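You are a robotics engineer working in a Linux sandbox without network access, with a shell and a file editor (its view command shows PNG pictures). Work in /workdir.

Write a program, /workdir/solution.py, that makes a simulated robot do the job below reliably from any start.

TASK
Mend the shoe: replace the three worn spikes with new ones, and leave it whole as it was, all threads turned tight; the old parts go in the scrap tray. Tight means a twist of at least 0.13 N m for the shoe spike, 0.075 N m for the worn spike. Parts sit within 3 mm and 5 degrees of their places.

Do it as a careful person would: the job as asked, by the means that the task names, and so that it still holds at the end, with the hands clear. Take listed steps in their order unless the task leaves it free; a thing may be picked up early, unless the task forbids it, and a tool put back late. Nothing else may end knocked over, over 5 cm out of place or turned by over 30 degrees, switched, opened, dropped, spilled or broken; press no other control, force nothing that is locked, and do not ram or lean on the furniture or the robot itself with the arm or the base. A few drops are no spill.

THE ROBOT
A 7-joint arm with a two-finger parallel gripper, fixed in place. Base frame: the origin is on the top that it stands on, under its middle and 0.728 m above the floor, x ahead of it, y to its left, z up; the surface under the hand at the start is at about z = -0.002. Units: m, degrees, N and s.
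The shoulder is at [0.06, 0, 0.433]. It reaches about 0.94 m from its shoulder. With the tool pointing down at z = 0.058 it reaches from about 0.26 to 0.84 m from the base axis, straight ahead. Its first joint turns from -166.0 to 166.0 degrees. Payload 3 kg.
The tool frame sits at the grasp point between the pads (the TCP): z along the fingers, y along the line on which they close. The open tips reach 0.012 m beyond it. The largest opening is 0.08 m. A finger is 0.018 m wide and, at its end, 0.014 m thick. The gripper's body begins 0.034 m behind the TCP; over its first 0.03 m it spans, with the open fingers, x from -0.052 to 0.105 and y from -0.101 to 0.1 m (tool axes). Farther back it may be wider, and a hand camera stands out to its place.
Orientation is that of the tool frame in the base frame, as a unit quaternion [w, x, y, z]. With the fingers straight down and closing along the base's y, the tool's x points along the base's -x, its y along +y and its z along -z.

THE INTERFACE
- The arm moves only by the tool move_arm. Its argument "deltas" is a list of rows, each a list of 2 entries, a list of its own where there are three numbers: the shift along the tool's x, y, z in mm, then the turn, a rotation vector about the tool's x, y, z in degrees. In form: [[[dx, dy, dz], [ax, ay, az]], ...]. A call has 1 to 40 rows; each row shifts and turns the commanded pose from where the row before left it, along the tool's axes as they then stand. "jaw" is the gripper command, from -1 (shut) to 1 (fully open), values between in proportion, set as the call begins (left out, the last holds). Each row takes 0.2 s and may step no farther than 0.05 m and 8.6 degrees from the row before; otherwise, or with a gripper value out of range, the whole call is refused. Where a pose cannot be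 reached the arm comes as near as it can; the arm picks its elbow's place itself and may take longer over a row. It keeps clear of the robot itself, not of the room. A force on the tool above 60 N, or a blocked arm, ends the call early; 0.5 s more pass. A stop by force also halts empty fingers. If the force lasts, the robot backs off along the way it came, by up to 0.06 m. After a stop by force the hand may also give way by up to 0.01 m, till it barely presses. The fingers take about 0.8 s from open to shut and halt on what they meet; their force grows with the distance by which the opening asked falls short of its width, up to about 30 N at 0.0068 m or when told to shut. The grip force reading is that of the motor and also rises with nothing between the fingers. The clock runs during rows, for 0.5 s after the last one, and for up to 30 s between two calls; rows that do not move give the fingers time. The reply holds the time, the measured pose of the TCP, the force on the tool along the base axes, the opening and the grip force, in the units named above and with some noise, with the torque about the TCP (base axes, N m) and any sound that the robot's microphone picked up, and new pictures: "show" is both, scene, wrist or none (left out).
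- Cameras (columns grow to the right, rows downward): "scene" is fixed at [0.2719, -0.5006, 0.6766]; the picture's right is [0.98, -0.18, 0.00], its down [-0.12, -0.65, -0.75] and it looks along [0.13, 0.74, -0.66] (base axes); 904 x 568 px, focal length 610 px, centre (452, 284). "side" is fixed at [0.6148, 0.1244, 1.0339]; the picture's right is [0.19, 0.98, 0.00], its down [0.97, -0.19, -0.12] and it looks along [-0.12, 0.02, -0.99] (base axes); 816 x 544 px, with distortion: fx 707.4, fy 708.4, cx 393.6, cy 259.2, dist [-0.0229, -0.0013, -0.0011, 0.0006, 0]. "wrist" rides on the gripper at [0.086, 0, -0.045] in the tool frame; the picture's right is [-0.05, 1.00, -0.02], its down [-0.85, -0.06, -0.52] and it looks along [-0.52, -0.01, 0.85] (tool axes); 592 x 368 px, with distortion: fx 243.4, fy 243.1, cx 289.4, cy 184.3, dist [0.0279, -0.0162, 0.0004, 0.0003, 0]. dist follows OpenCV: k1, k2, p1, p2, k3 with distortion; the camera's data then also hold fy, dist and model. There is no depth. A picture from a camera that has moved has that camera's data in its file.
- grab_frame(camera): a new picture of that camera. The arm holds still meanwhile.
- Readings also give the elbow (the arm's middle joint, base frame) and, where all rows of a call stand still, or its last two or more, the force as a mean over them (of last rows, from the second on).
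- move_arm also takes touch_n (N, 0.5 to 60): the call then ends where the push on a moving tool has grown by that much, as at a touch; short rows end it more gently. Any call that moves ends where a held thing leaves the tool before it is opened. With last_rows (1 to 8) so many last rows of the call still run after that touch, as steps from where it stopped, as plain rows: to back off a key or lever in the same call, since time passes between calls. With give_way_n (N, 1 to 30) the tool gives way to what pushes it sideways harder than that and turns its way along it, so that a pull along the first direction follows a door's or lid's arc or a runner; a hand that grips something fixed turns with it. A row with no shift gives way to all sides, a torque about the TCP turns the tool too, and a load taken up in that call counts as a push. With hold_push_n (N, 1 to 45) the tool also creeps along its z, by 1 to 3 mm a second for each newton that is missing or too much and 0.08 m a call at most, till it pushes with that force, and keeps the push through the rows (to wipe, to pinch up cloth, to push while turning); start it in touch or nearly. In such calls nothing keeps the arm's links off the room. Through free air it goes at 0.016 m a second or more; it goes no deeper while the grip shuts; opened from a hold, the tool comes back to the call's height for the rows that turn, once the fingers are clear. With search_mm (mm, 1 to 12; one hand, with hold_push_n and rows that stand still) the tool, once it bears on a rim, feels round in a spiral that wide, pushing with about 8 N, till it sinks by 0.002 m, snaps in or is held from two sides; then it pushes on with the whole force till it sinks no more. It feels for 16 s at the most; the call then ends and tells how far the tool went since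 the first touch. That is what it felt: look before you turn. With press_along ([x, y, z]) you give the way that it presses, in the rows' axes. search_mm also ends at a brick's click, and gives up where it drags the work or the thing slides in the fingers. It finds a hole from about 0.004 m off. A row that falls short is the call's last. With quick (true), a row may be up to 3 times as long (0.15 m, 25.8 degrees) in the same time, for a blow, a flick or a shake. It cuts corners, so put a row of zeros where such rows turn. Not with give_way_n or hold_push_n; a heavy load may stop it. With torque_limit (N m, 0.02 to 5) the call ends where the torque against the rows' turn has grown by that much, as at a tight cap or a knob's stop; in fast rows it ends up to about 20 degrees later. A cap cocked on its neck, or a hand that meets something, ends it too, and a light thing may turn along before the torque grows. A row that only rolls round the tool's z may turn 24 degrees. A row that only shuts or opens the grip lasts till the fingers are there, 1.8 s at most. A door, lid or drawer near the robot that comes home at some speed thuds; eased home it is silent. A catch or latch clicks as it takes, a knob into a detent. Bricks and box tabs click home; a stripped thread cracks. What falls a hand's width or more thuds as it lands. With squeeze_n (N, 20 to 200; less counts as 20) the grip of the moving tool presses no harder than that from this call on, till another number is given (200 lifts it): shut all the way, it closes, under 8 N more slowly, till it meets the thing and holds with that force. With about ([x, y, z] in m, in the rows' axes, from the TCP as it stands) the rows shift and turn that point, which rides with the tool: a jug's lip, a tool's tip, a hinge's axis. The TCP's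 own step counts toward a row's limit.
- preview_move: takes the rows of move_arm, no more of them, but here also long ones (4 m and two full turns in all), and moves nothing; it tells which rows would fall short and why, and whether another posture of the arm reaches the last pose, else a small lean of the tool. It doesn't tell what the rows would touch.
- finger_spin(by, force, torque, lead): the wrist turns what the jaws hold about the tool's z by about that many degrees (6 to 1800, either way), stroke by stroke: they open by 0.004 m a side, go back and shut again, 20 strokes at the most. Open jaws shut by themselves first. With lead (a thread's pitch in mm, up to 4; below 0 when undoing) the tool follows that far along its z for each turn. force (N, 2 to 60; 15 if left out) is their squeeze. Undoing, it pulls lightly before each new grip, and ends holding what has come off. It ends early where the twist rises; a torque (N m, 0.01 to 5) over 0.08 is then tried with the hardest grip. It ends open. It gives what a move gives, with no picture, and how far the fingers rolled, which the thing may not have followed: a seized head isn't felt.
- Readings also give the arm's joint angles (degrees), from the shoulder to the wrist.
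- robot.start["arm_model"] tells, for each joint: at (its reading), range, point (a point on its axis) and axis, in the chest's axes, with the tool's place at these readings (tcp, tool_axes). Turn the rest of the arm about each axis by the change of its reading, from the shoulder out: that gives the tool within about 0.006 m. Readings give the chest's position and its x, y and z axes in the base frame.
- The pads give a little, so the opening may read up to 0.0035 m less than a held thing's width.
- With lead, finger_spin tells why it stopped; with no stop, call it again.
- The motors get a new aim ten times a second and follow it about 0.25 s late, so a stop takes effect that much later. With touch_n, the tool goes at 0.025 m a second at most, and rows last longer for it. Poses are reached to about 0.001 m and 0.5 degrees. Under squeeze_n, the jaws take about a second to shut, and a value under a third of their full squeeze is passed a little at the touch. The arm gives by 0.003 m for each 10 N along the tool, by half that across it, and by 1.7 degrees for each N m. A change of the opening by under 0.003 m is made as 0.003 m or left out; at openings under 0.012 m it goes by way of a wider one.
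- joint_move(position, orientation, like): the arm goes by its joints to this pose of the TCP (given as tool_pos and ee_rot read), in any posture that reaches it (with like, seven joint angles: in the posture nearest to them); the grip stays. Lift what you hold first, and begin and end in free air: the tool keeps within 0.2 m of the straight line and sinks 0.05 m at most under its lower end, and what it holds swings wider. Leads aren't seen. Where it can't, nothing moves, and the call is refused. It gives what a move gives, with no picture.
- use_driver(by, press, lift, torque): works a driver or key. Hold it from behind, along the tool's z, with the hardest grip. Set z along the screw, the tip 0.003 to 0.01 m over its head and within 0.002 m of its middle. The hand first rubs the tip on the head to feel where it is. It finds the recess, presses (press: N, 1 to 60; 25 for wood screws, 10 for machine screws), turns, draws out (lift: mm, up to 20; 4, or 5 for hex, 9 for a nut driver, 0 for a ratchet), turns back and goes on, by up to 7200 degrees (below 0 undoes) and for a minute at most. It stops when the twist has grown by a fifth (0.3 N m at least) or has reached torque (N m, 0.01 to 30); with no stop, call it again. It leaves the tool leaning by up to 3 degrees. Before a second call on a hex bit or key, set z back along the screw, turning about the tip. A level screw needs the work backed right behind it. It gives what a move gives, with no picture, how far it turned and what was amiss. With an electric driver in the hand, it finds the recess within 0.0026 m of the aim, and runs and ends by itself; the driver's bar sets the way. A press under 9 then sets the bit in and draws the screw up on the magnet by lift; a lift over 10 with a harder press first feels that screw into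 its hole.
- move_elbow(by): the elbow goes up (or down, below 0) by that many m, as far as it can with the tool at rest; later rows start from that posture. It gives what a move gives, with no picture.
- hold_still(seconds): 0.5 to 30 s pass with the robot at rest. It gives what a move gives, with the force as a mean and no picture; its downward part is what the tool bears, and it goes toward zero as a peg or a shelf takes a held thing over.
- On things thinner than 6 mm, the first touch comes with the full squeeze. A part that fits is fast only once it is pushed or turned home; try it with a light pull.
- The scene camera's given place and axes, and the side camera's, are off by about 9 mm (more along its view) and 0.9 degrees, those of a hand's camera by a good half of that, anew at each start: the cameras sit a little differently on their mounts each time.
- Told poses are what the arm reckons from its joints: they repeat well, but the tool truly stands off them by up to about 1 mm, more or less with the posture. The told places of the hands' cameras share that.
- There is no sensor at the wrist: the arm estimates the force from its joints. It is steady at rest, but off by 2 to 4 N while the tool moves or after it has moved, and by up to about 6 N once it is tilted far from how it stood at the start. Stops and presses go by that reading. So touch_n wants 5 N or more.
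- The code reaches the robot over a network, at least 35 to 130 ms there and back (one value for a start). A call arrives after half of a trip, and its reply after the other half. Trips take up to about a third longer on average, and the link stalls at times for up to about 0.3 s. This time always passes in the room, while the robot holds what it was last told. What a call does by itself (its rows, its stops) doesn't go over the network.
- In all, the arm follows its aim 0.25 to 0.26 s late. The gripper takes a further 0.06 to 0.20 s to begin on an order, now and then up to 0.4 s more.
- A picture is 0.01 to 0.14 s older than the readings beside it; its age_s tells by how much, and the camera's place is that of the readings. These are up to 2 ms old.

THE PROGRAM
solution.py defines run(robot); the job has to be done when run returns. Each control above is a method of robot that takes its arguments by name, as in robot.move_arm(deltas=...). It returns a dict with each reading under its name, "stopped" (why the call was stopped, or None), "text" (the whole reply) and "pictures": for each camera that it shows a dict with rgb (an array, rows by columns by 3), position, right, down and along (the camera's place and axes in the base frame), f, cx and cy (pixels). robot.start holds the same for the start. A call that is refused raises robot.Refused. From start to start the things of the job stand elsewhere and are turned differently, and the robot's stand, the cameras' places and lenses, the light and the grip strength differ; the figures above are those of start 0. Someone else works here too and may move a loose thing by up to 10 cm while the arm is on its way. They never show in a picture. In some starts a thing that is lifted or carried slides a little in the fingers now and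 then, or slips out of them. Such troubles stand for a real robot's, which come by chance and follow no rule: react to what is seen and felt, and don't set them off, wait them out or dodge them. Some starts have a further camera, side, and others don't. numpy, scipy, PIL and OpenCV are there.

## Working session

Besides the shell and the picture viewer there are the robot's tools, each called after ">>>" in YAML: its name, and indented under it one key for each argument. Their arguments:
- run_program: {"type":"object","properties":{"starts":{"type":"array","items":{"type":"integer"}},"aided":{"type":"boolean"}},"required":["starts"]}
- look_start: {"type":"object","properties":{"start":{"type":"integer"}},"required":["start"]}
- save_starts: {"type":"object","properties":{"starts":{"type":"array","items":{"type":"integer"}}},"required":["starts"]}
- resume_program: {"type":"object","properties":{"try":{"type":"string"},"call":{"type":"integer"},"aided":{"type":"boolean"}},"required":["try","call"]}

Start 0 reads:
clock: 0.0
tool_pos: [0.4687, 0.1248, 0.4162]
ee_rot: [0.0, 0.001, 1.0, 0.0]
force: [0.0, 0.1, 0.0]
wrist_torque: [-0.01, 0.0, 0.0]
finger_gap: 0.08
grip_force: 0.1
joint angles: [15.4, -19.8, 1.5, 142.0, 0.6, 57.8, 16.5]
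elbow: [0.031, -0.0059, 0.7579]
chest position: [-0.0, -0.0001, 0.4329]
chest axes: [[1.0, -0.0001, 0.0], [0.0001, 1.0, 0.0], [0.0, 0.0, 1.0]]
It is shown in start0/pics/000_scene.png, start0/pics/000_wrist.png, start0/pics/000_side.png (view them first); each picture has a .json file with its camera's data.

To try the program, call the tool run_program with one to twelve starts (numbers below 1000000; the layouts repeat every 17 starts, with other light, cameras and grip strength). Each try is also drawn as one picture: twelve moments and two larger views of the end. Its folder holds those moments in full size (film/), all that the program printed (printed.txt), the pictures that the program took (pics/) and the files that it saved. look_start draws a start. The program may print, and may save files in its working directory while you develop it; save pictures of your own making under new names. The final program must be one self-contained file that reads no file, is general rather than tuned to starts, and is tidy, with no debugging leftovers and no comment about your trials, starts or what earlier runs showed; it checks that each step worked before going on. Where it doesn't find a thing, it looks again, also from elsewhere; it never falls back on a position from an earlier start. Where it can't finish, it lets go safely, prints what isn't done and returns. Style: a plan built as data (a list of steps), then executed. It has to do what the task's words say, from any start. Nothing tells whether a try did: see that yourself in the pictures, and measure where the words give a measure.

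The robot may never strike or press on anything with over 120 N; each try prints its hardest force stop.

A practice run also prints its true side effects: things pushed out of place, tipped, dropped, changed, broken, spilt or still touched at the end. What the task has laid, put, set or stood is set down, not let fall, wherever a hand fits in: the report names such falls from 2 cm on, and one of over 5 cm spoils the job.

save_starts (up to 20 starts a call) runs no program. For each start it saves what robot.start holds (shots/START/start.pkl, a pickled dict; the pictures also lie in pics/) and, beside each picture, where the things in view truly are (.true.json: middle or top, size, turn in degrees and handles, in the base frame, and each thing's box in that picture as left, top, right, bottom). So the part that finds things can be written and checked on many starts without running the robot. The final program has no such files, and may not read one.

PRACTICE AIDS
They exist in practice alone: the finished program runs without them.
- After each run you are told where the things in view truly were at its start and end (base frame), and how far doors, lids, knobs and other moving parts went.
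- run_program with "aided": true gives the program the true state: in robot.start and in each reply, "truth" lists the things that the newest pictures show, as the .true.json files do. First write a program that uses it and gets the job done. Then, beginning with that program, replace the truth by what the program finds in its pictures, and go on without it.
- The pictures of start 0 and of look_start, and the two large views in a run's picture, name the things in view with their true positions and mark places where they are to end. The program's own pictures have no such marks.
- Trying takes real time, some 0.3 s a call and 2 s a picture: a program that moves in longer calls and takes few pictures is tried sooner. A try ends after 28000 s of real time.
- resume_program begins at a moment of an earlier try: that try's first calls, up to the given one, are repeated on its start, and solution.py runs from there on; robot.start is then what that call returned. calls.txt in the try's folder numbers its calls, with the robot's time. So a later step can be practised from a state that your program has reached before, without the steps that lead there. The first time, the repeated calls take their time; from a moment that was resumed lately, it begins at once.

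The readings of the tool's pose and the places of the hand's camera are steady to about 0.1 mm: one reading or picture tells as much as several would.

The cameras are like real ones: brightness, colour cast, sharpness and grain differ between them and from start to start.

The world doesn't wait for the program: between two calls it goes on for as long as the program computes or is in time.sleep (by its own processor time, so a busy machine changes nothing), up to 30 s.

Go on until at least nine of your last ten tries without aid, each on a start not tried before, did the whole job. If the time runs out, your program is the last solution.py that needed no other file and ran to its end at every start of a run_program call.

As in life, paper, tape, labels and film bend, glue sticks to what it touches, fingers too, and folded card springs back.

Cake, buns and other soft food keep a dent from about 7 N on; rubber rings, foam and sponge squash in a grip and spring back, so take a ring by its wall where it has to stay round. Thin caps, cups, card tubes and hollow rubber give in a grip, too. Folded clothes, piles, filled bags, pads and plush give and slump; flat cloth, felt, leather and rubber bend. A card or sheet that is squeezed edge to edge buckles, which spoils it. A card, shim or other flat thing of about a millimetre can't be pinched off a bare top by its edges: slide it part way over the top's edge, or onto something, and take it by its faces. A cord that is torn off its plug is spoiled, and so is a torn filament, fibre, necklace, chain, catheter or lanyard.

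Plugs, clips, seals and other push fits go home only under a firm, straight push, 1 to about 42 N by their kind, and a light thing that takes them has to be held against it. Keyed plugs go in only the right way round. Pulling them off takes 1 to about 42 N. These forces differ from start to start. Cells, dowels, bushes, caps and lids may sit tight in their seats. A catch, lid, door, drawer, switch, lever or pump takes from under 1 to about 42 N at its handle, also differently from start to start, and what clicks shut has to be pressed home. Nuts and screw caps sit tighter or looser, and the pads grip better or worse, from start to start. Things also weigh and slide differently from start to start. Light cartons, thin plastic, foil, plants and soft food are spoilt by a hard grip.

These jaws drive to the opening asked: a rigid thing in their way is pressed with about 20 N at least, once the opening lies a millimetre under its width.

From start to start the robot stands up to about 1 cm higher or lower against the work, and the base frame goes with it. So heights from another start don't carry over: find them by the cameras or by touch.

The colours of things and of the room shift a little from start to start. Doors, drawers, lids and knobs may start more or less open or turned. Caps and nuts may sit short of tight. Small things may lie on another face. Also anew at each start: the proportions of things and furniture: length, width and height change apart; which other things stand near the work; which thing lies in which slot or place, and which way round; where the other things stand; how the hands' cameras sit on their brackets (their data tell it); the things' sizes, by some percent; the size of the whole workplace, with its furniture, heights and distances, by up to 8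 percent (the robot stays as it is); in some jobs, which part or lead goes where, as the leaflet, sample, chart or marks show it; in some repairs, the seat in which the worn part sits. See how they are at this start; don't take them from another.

```bash
cd /workdir; ls -laR . | head -50; cat start0/pics/*.json; nproc; python3 -c "import cv2, numpy, scipy; print(cv2.__version__, numpy.__version__, scipy.__version__)"
```

```text
.:
total 16
drwxr-xr-x  4 agent agent 4096 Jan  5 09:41 .
drwxr-xr-x 22 root  root  4096 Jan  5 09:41 ..
drwxr-xr-x  2 agent agent 4096 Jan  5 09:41 pics
drwxr-xr-x  3 agent agent 4096 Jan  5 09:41 start0

./pics:
total 8
drwxr-xr-x 2 agent agent 4096 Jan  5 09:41 .
drwxr-xr-x 4 agent agent 4096 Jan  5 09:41 ..

./start0:
total 12
drwxr-xr-x 3 agent agent 4096 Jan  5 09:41 .
drwxr-xr-x 4 agent agent 4096 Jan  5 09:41 ..
drwxr-xr-x 2 agent agent 4096 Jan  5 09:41 pics

./start0/pics:
total 1572
drwxr-xr-x 2 agent agent   4096 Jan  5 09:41 .
drwxr-xr-x 3 agent agent   4096 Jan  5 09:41 ..
-rw-r--r-- 1 agent agent    195 Jan  1  1970 000_scene.json
-rw-r--r-- 1 agent agent 697639 Jan  1  1970 000_scene.png
-rw-r--r-- 1 agent agent    277 Jan  1  1970 000_side.json
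-rw-r--r-- 1 agent agent 583165 Jan  1  1970 000_side.png
-rw-r--r-- 1 agent agent    274 Jan  1  1970 000_wrist.json
-rw-r--r-- 1 agent agent 300093 Jan  1  1970 000_wrist.png
{"position": [0.2719, -0.5006, 0.6766], "right": [0.984, -0.178, 0.0], "down": [-0.1175, -0.6498, -0.751], "along": [0.1336, 0.739, -0.6604], "f": 610.3, "cx": 452.0, "cy": 284.0, "age_s": 0.033}{"position": [0.6148, 0.1244, 1.0339], "right": [0.1931, 0.9812, 0.0], "down": [0.9736, -0.1916, -0.1239], "along": [-0.1215, 0.0239, -0.9923], "f": 707.4, "cx": 393.6, "cy": 259.2, "fy": 708.4, "dist": [-0.0229, -0.0013, -0.0011, 0.0006, 0], "model": "radial", "age_s": 0.027}{"position": [0.3837, 0.123, 0.4626], "right": [0.0564, 0.9982, 0.024], "down": [0.8532, -0.0607, 0.518], "along": [0.5185, -0.0087, -0.8551], "f": 243.4, "cx": 289.4, "cy": 184.3, "fy": 243.1, "dist": [0.0279, -0.0162, 0.0004, 0.0003, 0], "model": "radial", "age_s": 0.033}2
4.12.0 2.3.5 1.16.1
```

View /workdir/start0/pics/000_scene.png

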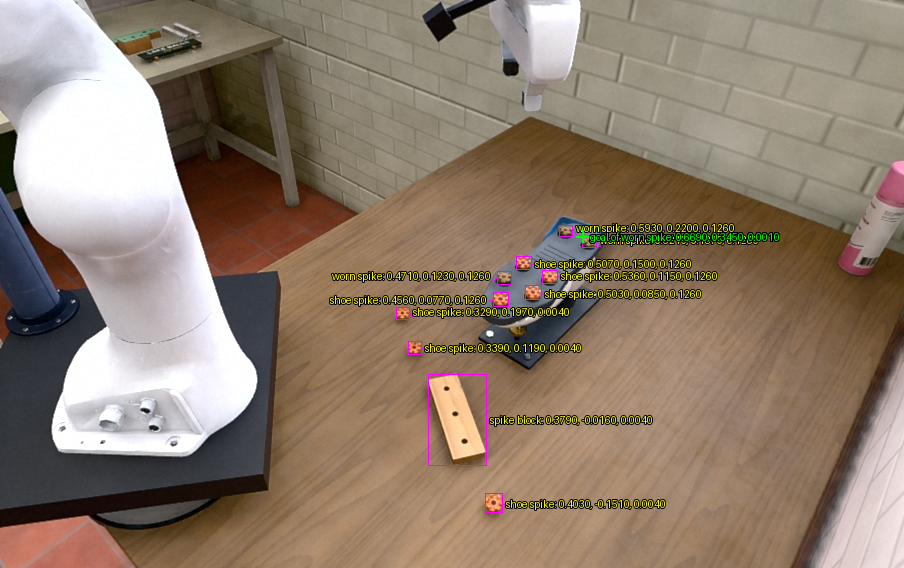

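View /workdir/start0/pics/000_wrist.png

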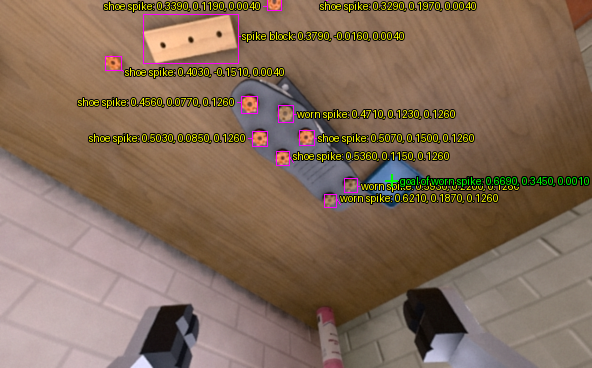

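View /workdir/start0/pics/000_side.png

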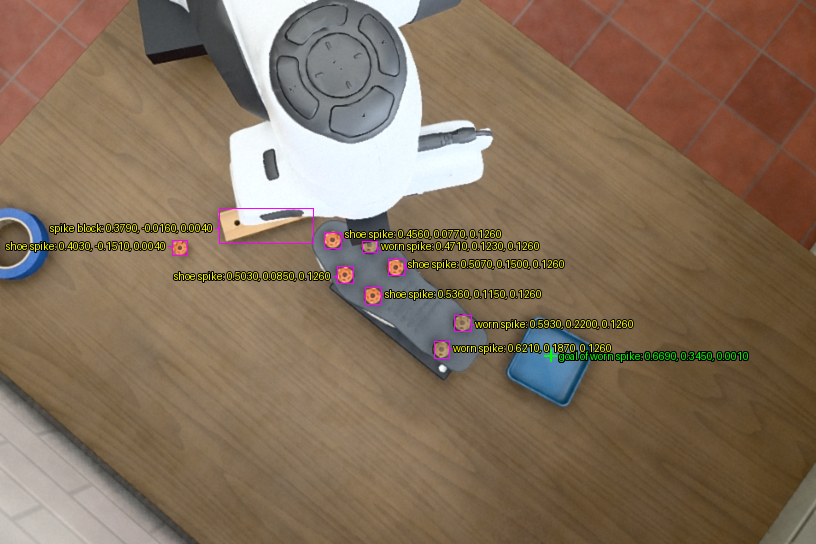

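>>> save_starts:
  starts: [0,1,2,3,4,5,6,7,8,9,10,11,12,13,14,15,16]

```text
shots/0: start.pkl, pics/000_scene.true.json, pics/000_wrist.true.json, pics/000_side.true.json
shots/1: start.pkl, pics/000_scene.true.json, pics/000_wrist.true.json, pics/000_side.true.json
shots/2: start.pkl, pics/000_scene.true.json, pics/000_wrist.true.json, pics/000_side.true.json
shots/3: start.pkl, pics/000_scene.true.json, pics/000_wrist.true.json, pics/000_side.true.json
shots/4: start.pkl, pics/000_scene.true.json, pics/000_wrist.true.json, pics/000_side.true.json
shots/5: start.pkl, pics/000_scene.true.json, pics/000_wrist.true.json, pics/000_side.true.json
shots/6: start.pkl, pics/000_scene.true.json, pics/000_wrist.true.json, pics/000_side.true.json
shots/7: start.pkl, pics/000_scene.true.json, pics/000_wrist.true.json, pics/000_side.true.json
shots/8: start.pkl, pics/000_scene.true.json, pics/000_wrist.true.json, pics/000_side.true.json
shots/9: start.pkl, pics/000_scene.true.json, pics/000_wrist.true.json, pics/000_side.true.json
shots/10: start.pkl, pics/000_scene.true.json, pics/000_wrist.true.json, pics/000_side.true.json
shots/11: start.pkl, pics/000_scene.true.json, pics/000_wrist.true.json, pics/000_side.true.json
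shots/12: start.pkl, pics/000_scene.true.json, pics/000_wrist.true.json, pics/000_side.true.json
shots/13: start.pkl, pics/000_scene.true.json, pics/000_wrist.true.json, pics/000_side.true.json
shots/14: start.pkl, pics/000_scene.true.json, pics/000_wrist.true.json, pics/000_side.true.json
shots/15: start.pkl, pics/000_scene.true.json, pics/000_wrist.true.json, pics/000_side.true.json
shots/16: start.pkl, pics/000_scene.true.json, pics/000_wrist.true.json, pics/000_side.true.json
```

```bash
cd /workdir; ls shots/0 shots/0/pics; cat shots/0/pics/000_scene.true.json; echo; cat shots/0/pics/000_side.true.json; python3 -c "
import pickle
d=pickle.load(open('shots/0/start.pkl','rb'))
for k,v in d.items():
    if k!='pictures': print(k,v)
for k,v in d['pictures'].items(): print(k,{a:(b if a!='rgb' else b.shape) for a,b in v.items()})
"
```

```text
shots/0:
pics
start.pkl

shots/0/pics:
000_scene.json
000_scene.png
000_scene.true.json
000_side.json
000_side.png
000_side.true.json
000_wrist.json
000_wrist.png
000_wrist.true.json
{"time_s": 0.0, "things": [{"name": "shoe spike", "centre": [0.456, 0.077, 0.126], "size": [0.02, 0.02, 0.013], "yaw": -140.0, "tilt": 0, "foot_top_z": [0.119, 0.132], "box": [493, 292, 508, 306]}, {"name": "shoe spike", "centre": [0.403, -0.151, 0.004], "size": [0.02, 0.02, 0.013], "yaw": 35.0, "tilt": 0, "foot_top_z": [-0.002, 0.01], "box": [485, 493, 502, 512]}, {"name": "shoe spike", "centre": [0.503, 0.085, 0.126], "size": [0.02, 0.02, 0.013], "yaw": -140.0, "tilt": 0, "foot_top_z": [0.119, 0.132], "box": [525, 285, 541, 299]}, {"name": "shoe spike", "centre": [0.507, 0.15, 0.126], "size": [0.02, 0.02, 0.013], "yaw": -140.0, "tilt": 0, "foot_top_z": [0.119, 0.132], "box": [516, 256, 531, 269]}, {"name": "shoe spike", "centre": [0.536, 0.115, 0.126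], "size": [0.02, 0.02, 0.013], "yaw": -140.0, "tilt": 0, "foot_top_z": [0.119, 0.132], "box": [542, 270, 557, 283]}, {"name": "shoe spike", "centre": [0.329, 0.197, 0.004], "size": [0.02, 0.02, 0.013], "yaw": -67.0, "tilt": 0, "foot_top_z": [-0.002, 0.01], "box": [396, 307, 409, 319]}, {"name": "shoe spike", "centre": [0.339, 0.119, 0.004], "size": [0.02, 0.02, 0.013], "yaw": -105.0, "tilt": 0, "foot_top_z": [-0.002, 0.01], "box": [408, 341, 421, 354]}, {"name": "worn spike", "centre": [0.593, 0.22, 0.126], "size": [0.02, 0.02, 0.013], "yaw": -140.0, "tilt": 0, "foot_top_z": [0.119, 0.132], "box": [559, 225, 572, 236]}, {"name": "worn spike", "centre": [0.471, 0.123, 0.126], "size": [0.02, 0.02, 0.013], "yaw": -140.0, "tilt": 0, "foot_top_z": [0.119, 0.132], "box": [497, 271, 511, 284]}, {"name": "worn spike", "centre": [0.621, 0.187, 0.126], "size": [0.02, 0.02, 0.013], "yaw": -140.0, "tilt": 0, "foot_top_z": [0.119, 0.132], "box": [582, 236, 596, 247]}, {"name": "spike scrap", "top": [0.669, 0.345, 0.001], "size": [0.093, 0.093], "yaw": -130.0}, {"name": "spike block", "centre": [0.379, -0.016, 0.004], "size": [0.136, 0.044, 0.013], "yaw": -84.0, "tilt": 0, "foot_top_z": [-0.002, 0.01], "box": [428, 374, 486, 465]}]}
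{"time_s": 0.0, "things": [{"name": "shoe spike", "centre": [0.456, 0.077, 0.126], "size": [0.02, 0.02, 0.013], "yaw": -140.0, "tilt": 0, "foot_top_z": [0.119, 0.132], "box": [324, 232, 341, 248]}, {"name": "shoe spike", "centre": [0.403, -0.151, 0.004], "size": [0.02, 0.02, 0.013], "yaw": 35.0, "tilt": 0, "foot_top_z": [-0.002, 0.01], "box": [172, 240, 187, 255]}, {"name": "shoe spike", "centre": [0.503, 0.085, 0.126], "size": [0.02, 0.02, 0.013], "yaw": -140.0, "tilt": 0, "foot_top_z": [0.119, 0.132], "box": [337, 266, 353, 283]}, {"name": "shoe spike", "centre": [0.507, 0.15, 0.126], "size": [0.02, 0.02, 0.013], "yaw": -140.0, "tilt": 0, "foot_top_z": [0.119, 0.132], "box": [388, 259, 404, 275]}, {"name": "shoe spike", "centre": [0.536, 0.115, 0.126], "size": [0.02, 0.02, 0.013], "yaw": -140.0, "tilt": 0, "foot_top_z": [0.119, 0.132], "box": [365, 287, 381, 304]}, {"name": "shoe spike", "centre": [0.329, 0.197, 0.004], "size": [0.02, 0.02, 0.013], "yaw": -67.0, "tilt": 0, "foot_top_z": [-0.002, 0.01]}, {"name": "shoe spike", "centre": [0.339, 0.119, 0.004], "size": [0.02, 0.02, 0.013], "yaw": -105.0, "tilt": 0, "foot_top_z": [-0.002, 0.01]}, {"name": "worn spike", "centre": [0.593, 0.22, 0.126], "size": [0.02, 0.02, 0.013], "yaw": -140.0, "tilt": 0, "foot_top_z": [0.119, 0.132], "box": [454, 315, 471, 331]}, {"name": "worn spike", "centre": [0.471, 0.123, 0.126], "size": [0.02, 0.02, 0.013], "yaw": -140.0, "tilt": 0, "foot_top_z": [0.119, 0.132], "box": [362, 241, 377, 252]}, {"name": "worn spike", "centre": [0.621, 0.187, 0.126], "size": [0.02, 0.02, 0.013], "yaw": -140.0, "tilt": 0, "foot_top_z": [0.119, 0.132], "box": [434, 341, 449, 358]}, {"name": "spike scrap", "top": [0.669, 0.345, 0.001], "size": [0.093, 0.093], "yaw": -130.0}, {"name": "spike block", "centre":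 [0.379, -0.016, 0.004], "size": [0.136, 0.044, 0.013], "yaw": -84.0, "tilt": 0, "foot_top_z": [-0.002, 0.01], "box": [219, 208, 313, 243]}]}stopped None
text clock: 0.0
tool_pos: [0.4687, 0.1248, 0.4162]
ee_rot: [0.0, 0.001, 1.0, 0.0]
force: [0.0, 0.1, 0.0]
wrist_torque: [-0.01, 0.0, 0.0]
finger_gap: 0.08
grip_force: 0.1
joint angles: [15.4, -19.8, 1.5, 142.0, 0.6, 57.8, 16.5]
elbow: [0.031, -0.0059, 0.7579]
chest position: [-0.0, -0.0001, 0.4329]
chest axes: [[1.0, -0.0001, 0.0], [0.0001, 1.0, 0.0], [0.0, 0.0, 1.0]]
clock 0.0
tool_pos [0.4687, 0.1248, 0.4162]
ee_rot [0.0, 0.001, 1.0, 0.0]
force [0.0, 0.1, 0.0]
wrist_torque [-0.01, 0.0, 0.0]
finger_gap 0.08
grip_force 0.1
joint angles [15.4, -19.8, 1.5, 142.0, 0.6, 57.8, 16.5]
elbow [0.031, -0.0059, 0.7579]
chest position [-0.0, -0.0001, 0.4329]
chest axes [[1.0, -0.0001, 0.0], [0.0001, 1.0, 0.0], [0.0, 0.0, 1.0]]
arm_model {'at': [15.42, -19.8, 1.45, 142.04, 0.61, 57.76, 16.52], 'range': [[-164.0, 164.0], [-99.0, 99.0], [-164.0, 164.0], [6.0, 174.0], [-164.0, 164.0], [-33.0, 179.0], [-209.0, 119.0]], 'point': [[0.06, 0.0, 0.0], [0.06, 0.0, 0.0], [-0.0432, -0.0285, 0.2973], [0.031, -0.0058, 0.3253], [0.3845, 0.0996, 0.1902], [0.3845, 0.0996, 0.1902], [0.4689, 0.1246, 0.0832]], 'axis': [[0.0, 0.0, 1.0], [-0.2659, 0.964, 0.0], [-0.3266, -0.0901, 0.9409], [-0.2888, 0.9574, -0.0086], [0.8111, 0.2399, -0.5334], [-0.2834, 0.959, 0.0004], [-0.0001, 0.0004, -1.0]], 'slides': [False, False, False, False, False, False, False], 'tcp': [0.4689, 0.1246, -0.0168], 'tool_axes': [[-1.0, 0.001, 0.0001], [0.001, 1.0, 0.0004], [-0.0001, 0.0004, -1.0]]}
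scene {'position': array([ 0.2719, -0.5006,  0.6766]), 'right': array([ 0.984, -0.178,  0.   ]), 'down': array([-0.1175, -0.6498, -0.751 ]), 'along': array([ 0.1336,  0.739 , -0.6604]), 'f': 610.3, 'cx': 452.0, 'cy': 284.0, 'age_s': 0.033, 'rgb': (568, 904, 3)}
wrist {'position': array([0.3837, 0.123 , 0.4626]), 'right': array([0.0564, 0.9982, 0.024 ]), 'down': array([ 0.8532, -0.0607,  0.518 ]), 'along': array([ 0.5185, -0.0087, -0.8551]), 'f': 243.4, 'cx': 289.4, 'cy': 184.3, 'fy': 243.1, 'dist': array([ 0.0279, -0.0162,  0.0004,  0.0003,  0.    ]), 'model': 'radial', 'age_s': 0.033, 'rgb': (368, 592, 3)}
side {'position': array([0.6148, 0.1244, 1.0339]), 'right': array([0.1931, 0.9812, 0.    ]), 'down': array([ 0.9736, -0.1916, -0.1239]), 'along': array([-0.1215,  0.0239, -0.9923]), 'f': 707.4, 'cx': 393.6, 'cy': 259.2, 'fy': 708.4, 'dist': array([-0.0229, -0.0013, -0.0011,  0.0006,  0.    ]), 'model': 'radial', 'age_s': 0.027, 'rgb': (544, 816, 3)}
```

```bash
cd /workdir; mkdir -p dev view; cat > dev/sheet.py <<'E'
import pickle,cv2,numpy as np
for cam,sc,nc in (('scene',0.7,3),('wrist',1,3),('side',0.7,3)):
    ims=[]
    for s in range(17):
        d=pickle.load(open(f'shots/{s}/start.pkl','rb'))
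        if cam not in d['pictures']: print(s,'no',cam); continue
        im=d['pictures'][cam]['rgb'][...,::-1].copy()
        im=cv2.resize(im,None,fx=sc,fy=sc,interpolation=cv2.INTER_AREA)
        if ims: im=cv2.resize(im,ims[0].shape[1::-1])
        cv2.putText(im,str(s),(5,25),0,0.9,(0,255,0),2)
        ims.append(im)
        if cam=='wrist': print(s,d['tool_pos'],d['ee_rot'],{c:(p['rgb'].shape,p['f'],np.round(p['position'],3)) for c,p in d['pictures'].items()})
    while len(ims)<18: ims.append(ims[0]*0)
    for k in range(2):
        cv2.imwrite(f'view/sheet_{cam}{k}.png',np.vstack([np.hstack(ims[k*9+i*3:k*9+i*3+3]) for i in range(3)]))
E
python3 dev/sheet.py
```

```text
0 [0.4687, 0.1248, 0.4162] [0.0, 0.001, 1.0, 0.0] {'scene': ((568, 904, 3), 610.3, array([ 0.272, -0.501,  0.677])), 'wrist': ((368, 592, 3), 243.4, array([0.384, 0.123, 0.463])), 'side': ((544, 816, 3), 707.4, array([0.615, 0.124, 1.034]))}
1 [0.3889, -0.1165, 0.4097] [0.0, -0.001, 1.0, 0.0] {'scene': ((568, 904, 3), 769.4, array([ 0.726, -0.594,  0.919])), 'wrist': ((368, 592, 3), 237.8, array([ 0.3  , -0.117,  0.458])), 'side': ((544, 816, 3), 682.1, array([0.391, 0.284, 1.11 ]))}
2 [0.0262, -0.4326, 0.3187] [0.0, 0.0, 1.0, 0.0] {'scene': ((568, 904, 3), 728.8, array([0.378, 0.206, 0.936])), 'wrist': ((368, 592, 3), 226.8, array([-0.067, -0.43 ,  0.368])), 'side': ((544, 816, 3), 531.0, array([ 0.345, -0.971,  0.903]))}
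3 [0.4987, -0.1028, 0.4253] [0.0, 0.0, 1.0, 0.0] {'scene': ((568, 904, 3), 661.3, array([1.036, 0.076, 0.842])), 'wrist': ((368, 592, 3), 259.1, array([ 0.412, -0.101,  0.472])), 'side': ((544, 816, 3), 728.8, array([0.451, 0.165, 1.144]))}
4 [0.2258, 0.3784, 0.4162] [0.0, -0.001, 1.0, 0.0] {'scene': ((568, 904, 3), 780.3, array([0.914, 0.303, 0.781])), 'wrist': ((368, 592, 3), 233.0, array([0.136, 0.374, 0.463])), 'side': ((544, 816, 3), 642.4, array([0.386, 0.643, 1.075]))}
5 [0.101, 0.5146, 0.3734] [0.0, 0.0, 1.0, 0.001] {'scene': ((568, 904, 3), 625.4, array([0.427, 0.878, 0.92 ])), 'wrist': ((368, 592, 3), 237.9, array([0.009, 0.514, 0.423])), 'side': ((544, 816, 3), 691.5, array([0.312, 0.235, 1.05 ]))}
6 [0.329, 0.243, 0.4267] [0.0, -0.001, 1.0, 0.0] {'scene': ((568, 904, 3), 780.3, array([-0.238,  0.766,  0.874])), 'wrist': ((368, 592, 3), 215.4, array([0.242, 0.246, 0.471])), 'side': ((544, 816, 3), 490.4, array([0.39 , 0.589, 1.079]))}
7 [0.2875, 0.3654, 0.3961] [-0.001, 0.001, 1.0, -0.001] {'scene': ((568, 904, 3), 780.3, array([-0.396,  0.424,  0.734])), 'wrist': ((368, 592, 3), 204.2, array([0.204, 0.365, 0.441])), 'side': ((544, 816, 3), 714.5, array([0.201, 0.536, 1.44 ]))}
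8 [0.478, 0.0829, 0.3329] [-0.001, 0.0, 1.0, 0.0] {'scene': ((568, 904, 3), 780.3, array([-0.4  ,  0.803,  1.135])), 'wrist': ((368, 592, 3), 217.3, array([0.39 , 0.084, 0.382])), 'side': ((544, 816, 3), 714.5, array([0.176, 0.303, 1.059]))}
9 [0.5453, 0.0506, 0.3836] [0.0, 0.0, 1.0, 0.0] {'scene': ((568, 904, 3), 633.7, array([1.036, 0.477, 0.812])), 'wrist': ((368, 592, 3), 250.7, array([0.455, 0.046, 0.428])), 'side': ((544, 816, 3), 693.4, array([0.158, 0.049, 1.045]))}
10 [0.4002, 0.2742, 0.4274] [-0.001, 0.0, 1.0, -0.001] {'scene': ((568, 904, 3), 780.3, array([-0.295,  0.962,  1.022])), 'wrist': ((368, 592, 3), 232.8, array([0.316, 0.271, 0.476])), 'side': ((544, 816, 3), 679.8, array([0.664, 0.273, 1.063]))}
11 [0.1948, 0.4165, 0.3913] [0.0, 0.0, 1.0, 0.0] {'scene': ((568, 904, 3), 689.8, array([ 0.726, -0.234,  0.791])), 'wrist': ((368, 592, 3), 256.7, array([0.108, 0.414, 0.436])), 'side': ((544, 816, 3), 721.6, array([0.39 , 0.653, 1.473]))}
12 [0.4967, 0.1197, 0.3258] [-0.001, 0.0, 1.0, 0.0] {'scene': ((568, 904, 3), 598.1, array([1.107, 0.14 , 0.762])), 'wrist': ((368, 592, 3), 252.6, array([0.407, 0.115, 0.375])), 'side': ((544, 816, 3), 728.8, array([0.3  , 0.354, 1.048]))}
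13 [0.4214, 0.2397, 0.3596] [-0.001, 0.0, 1.0, 0.0] {'scene': ((568, 904, 3), 607.8, array([0.836, 0.949, 0.683])), 'wrist': ((368, 592, 3), 240.0, array([0.336, 0.232, 0.404])), 'side': ((544, 816, 3), 498.1, array([0.59 , 0.462, 1.057]))}
14 [-0.0644, 0.4171, 0.3737] [0.0, -0.001, 1.0, 0.001] {'scene': ((568, 904, 3), 739.8, array([-0.248,  1.013,  0.687])), 'wrist': ((368, 592, 3), 236.4, array([-0.148,  0.416,  0.419])), 'side': ((544, 816, 3), 692.8, array([0.316, 0.178, 1.043]))}
15 [0.301, 0.3347, 0.3312] [0.0, 0.0, 1.0, 0.0] {'scene': ((568, 904, 3), 780.3, array([ 0.37 , -0.543,  0.635])), 'wrist': ((368, 592, 3), 268.0, array([0.216, 0.33 , 0.38 ])), 'side': ((544, 816, 3), 721.6, array([0.477, 0.015, 1.004]))}
16 [0.5122, -0.0476, 0.3688] [-0.001, 0.0, 1.0, 0.0] {'scene': ((568, 904, 3), 722.2, array([ 0.303, -0.678,  0.753])), 'wrist': ((368, 592, 3), 251.2, array([ 0.424, -0.043,  0.416])), 'side': ((544, 816, 3), 676.3, array([0.226, 0.271, 1.126]))}
```

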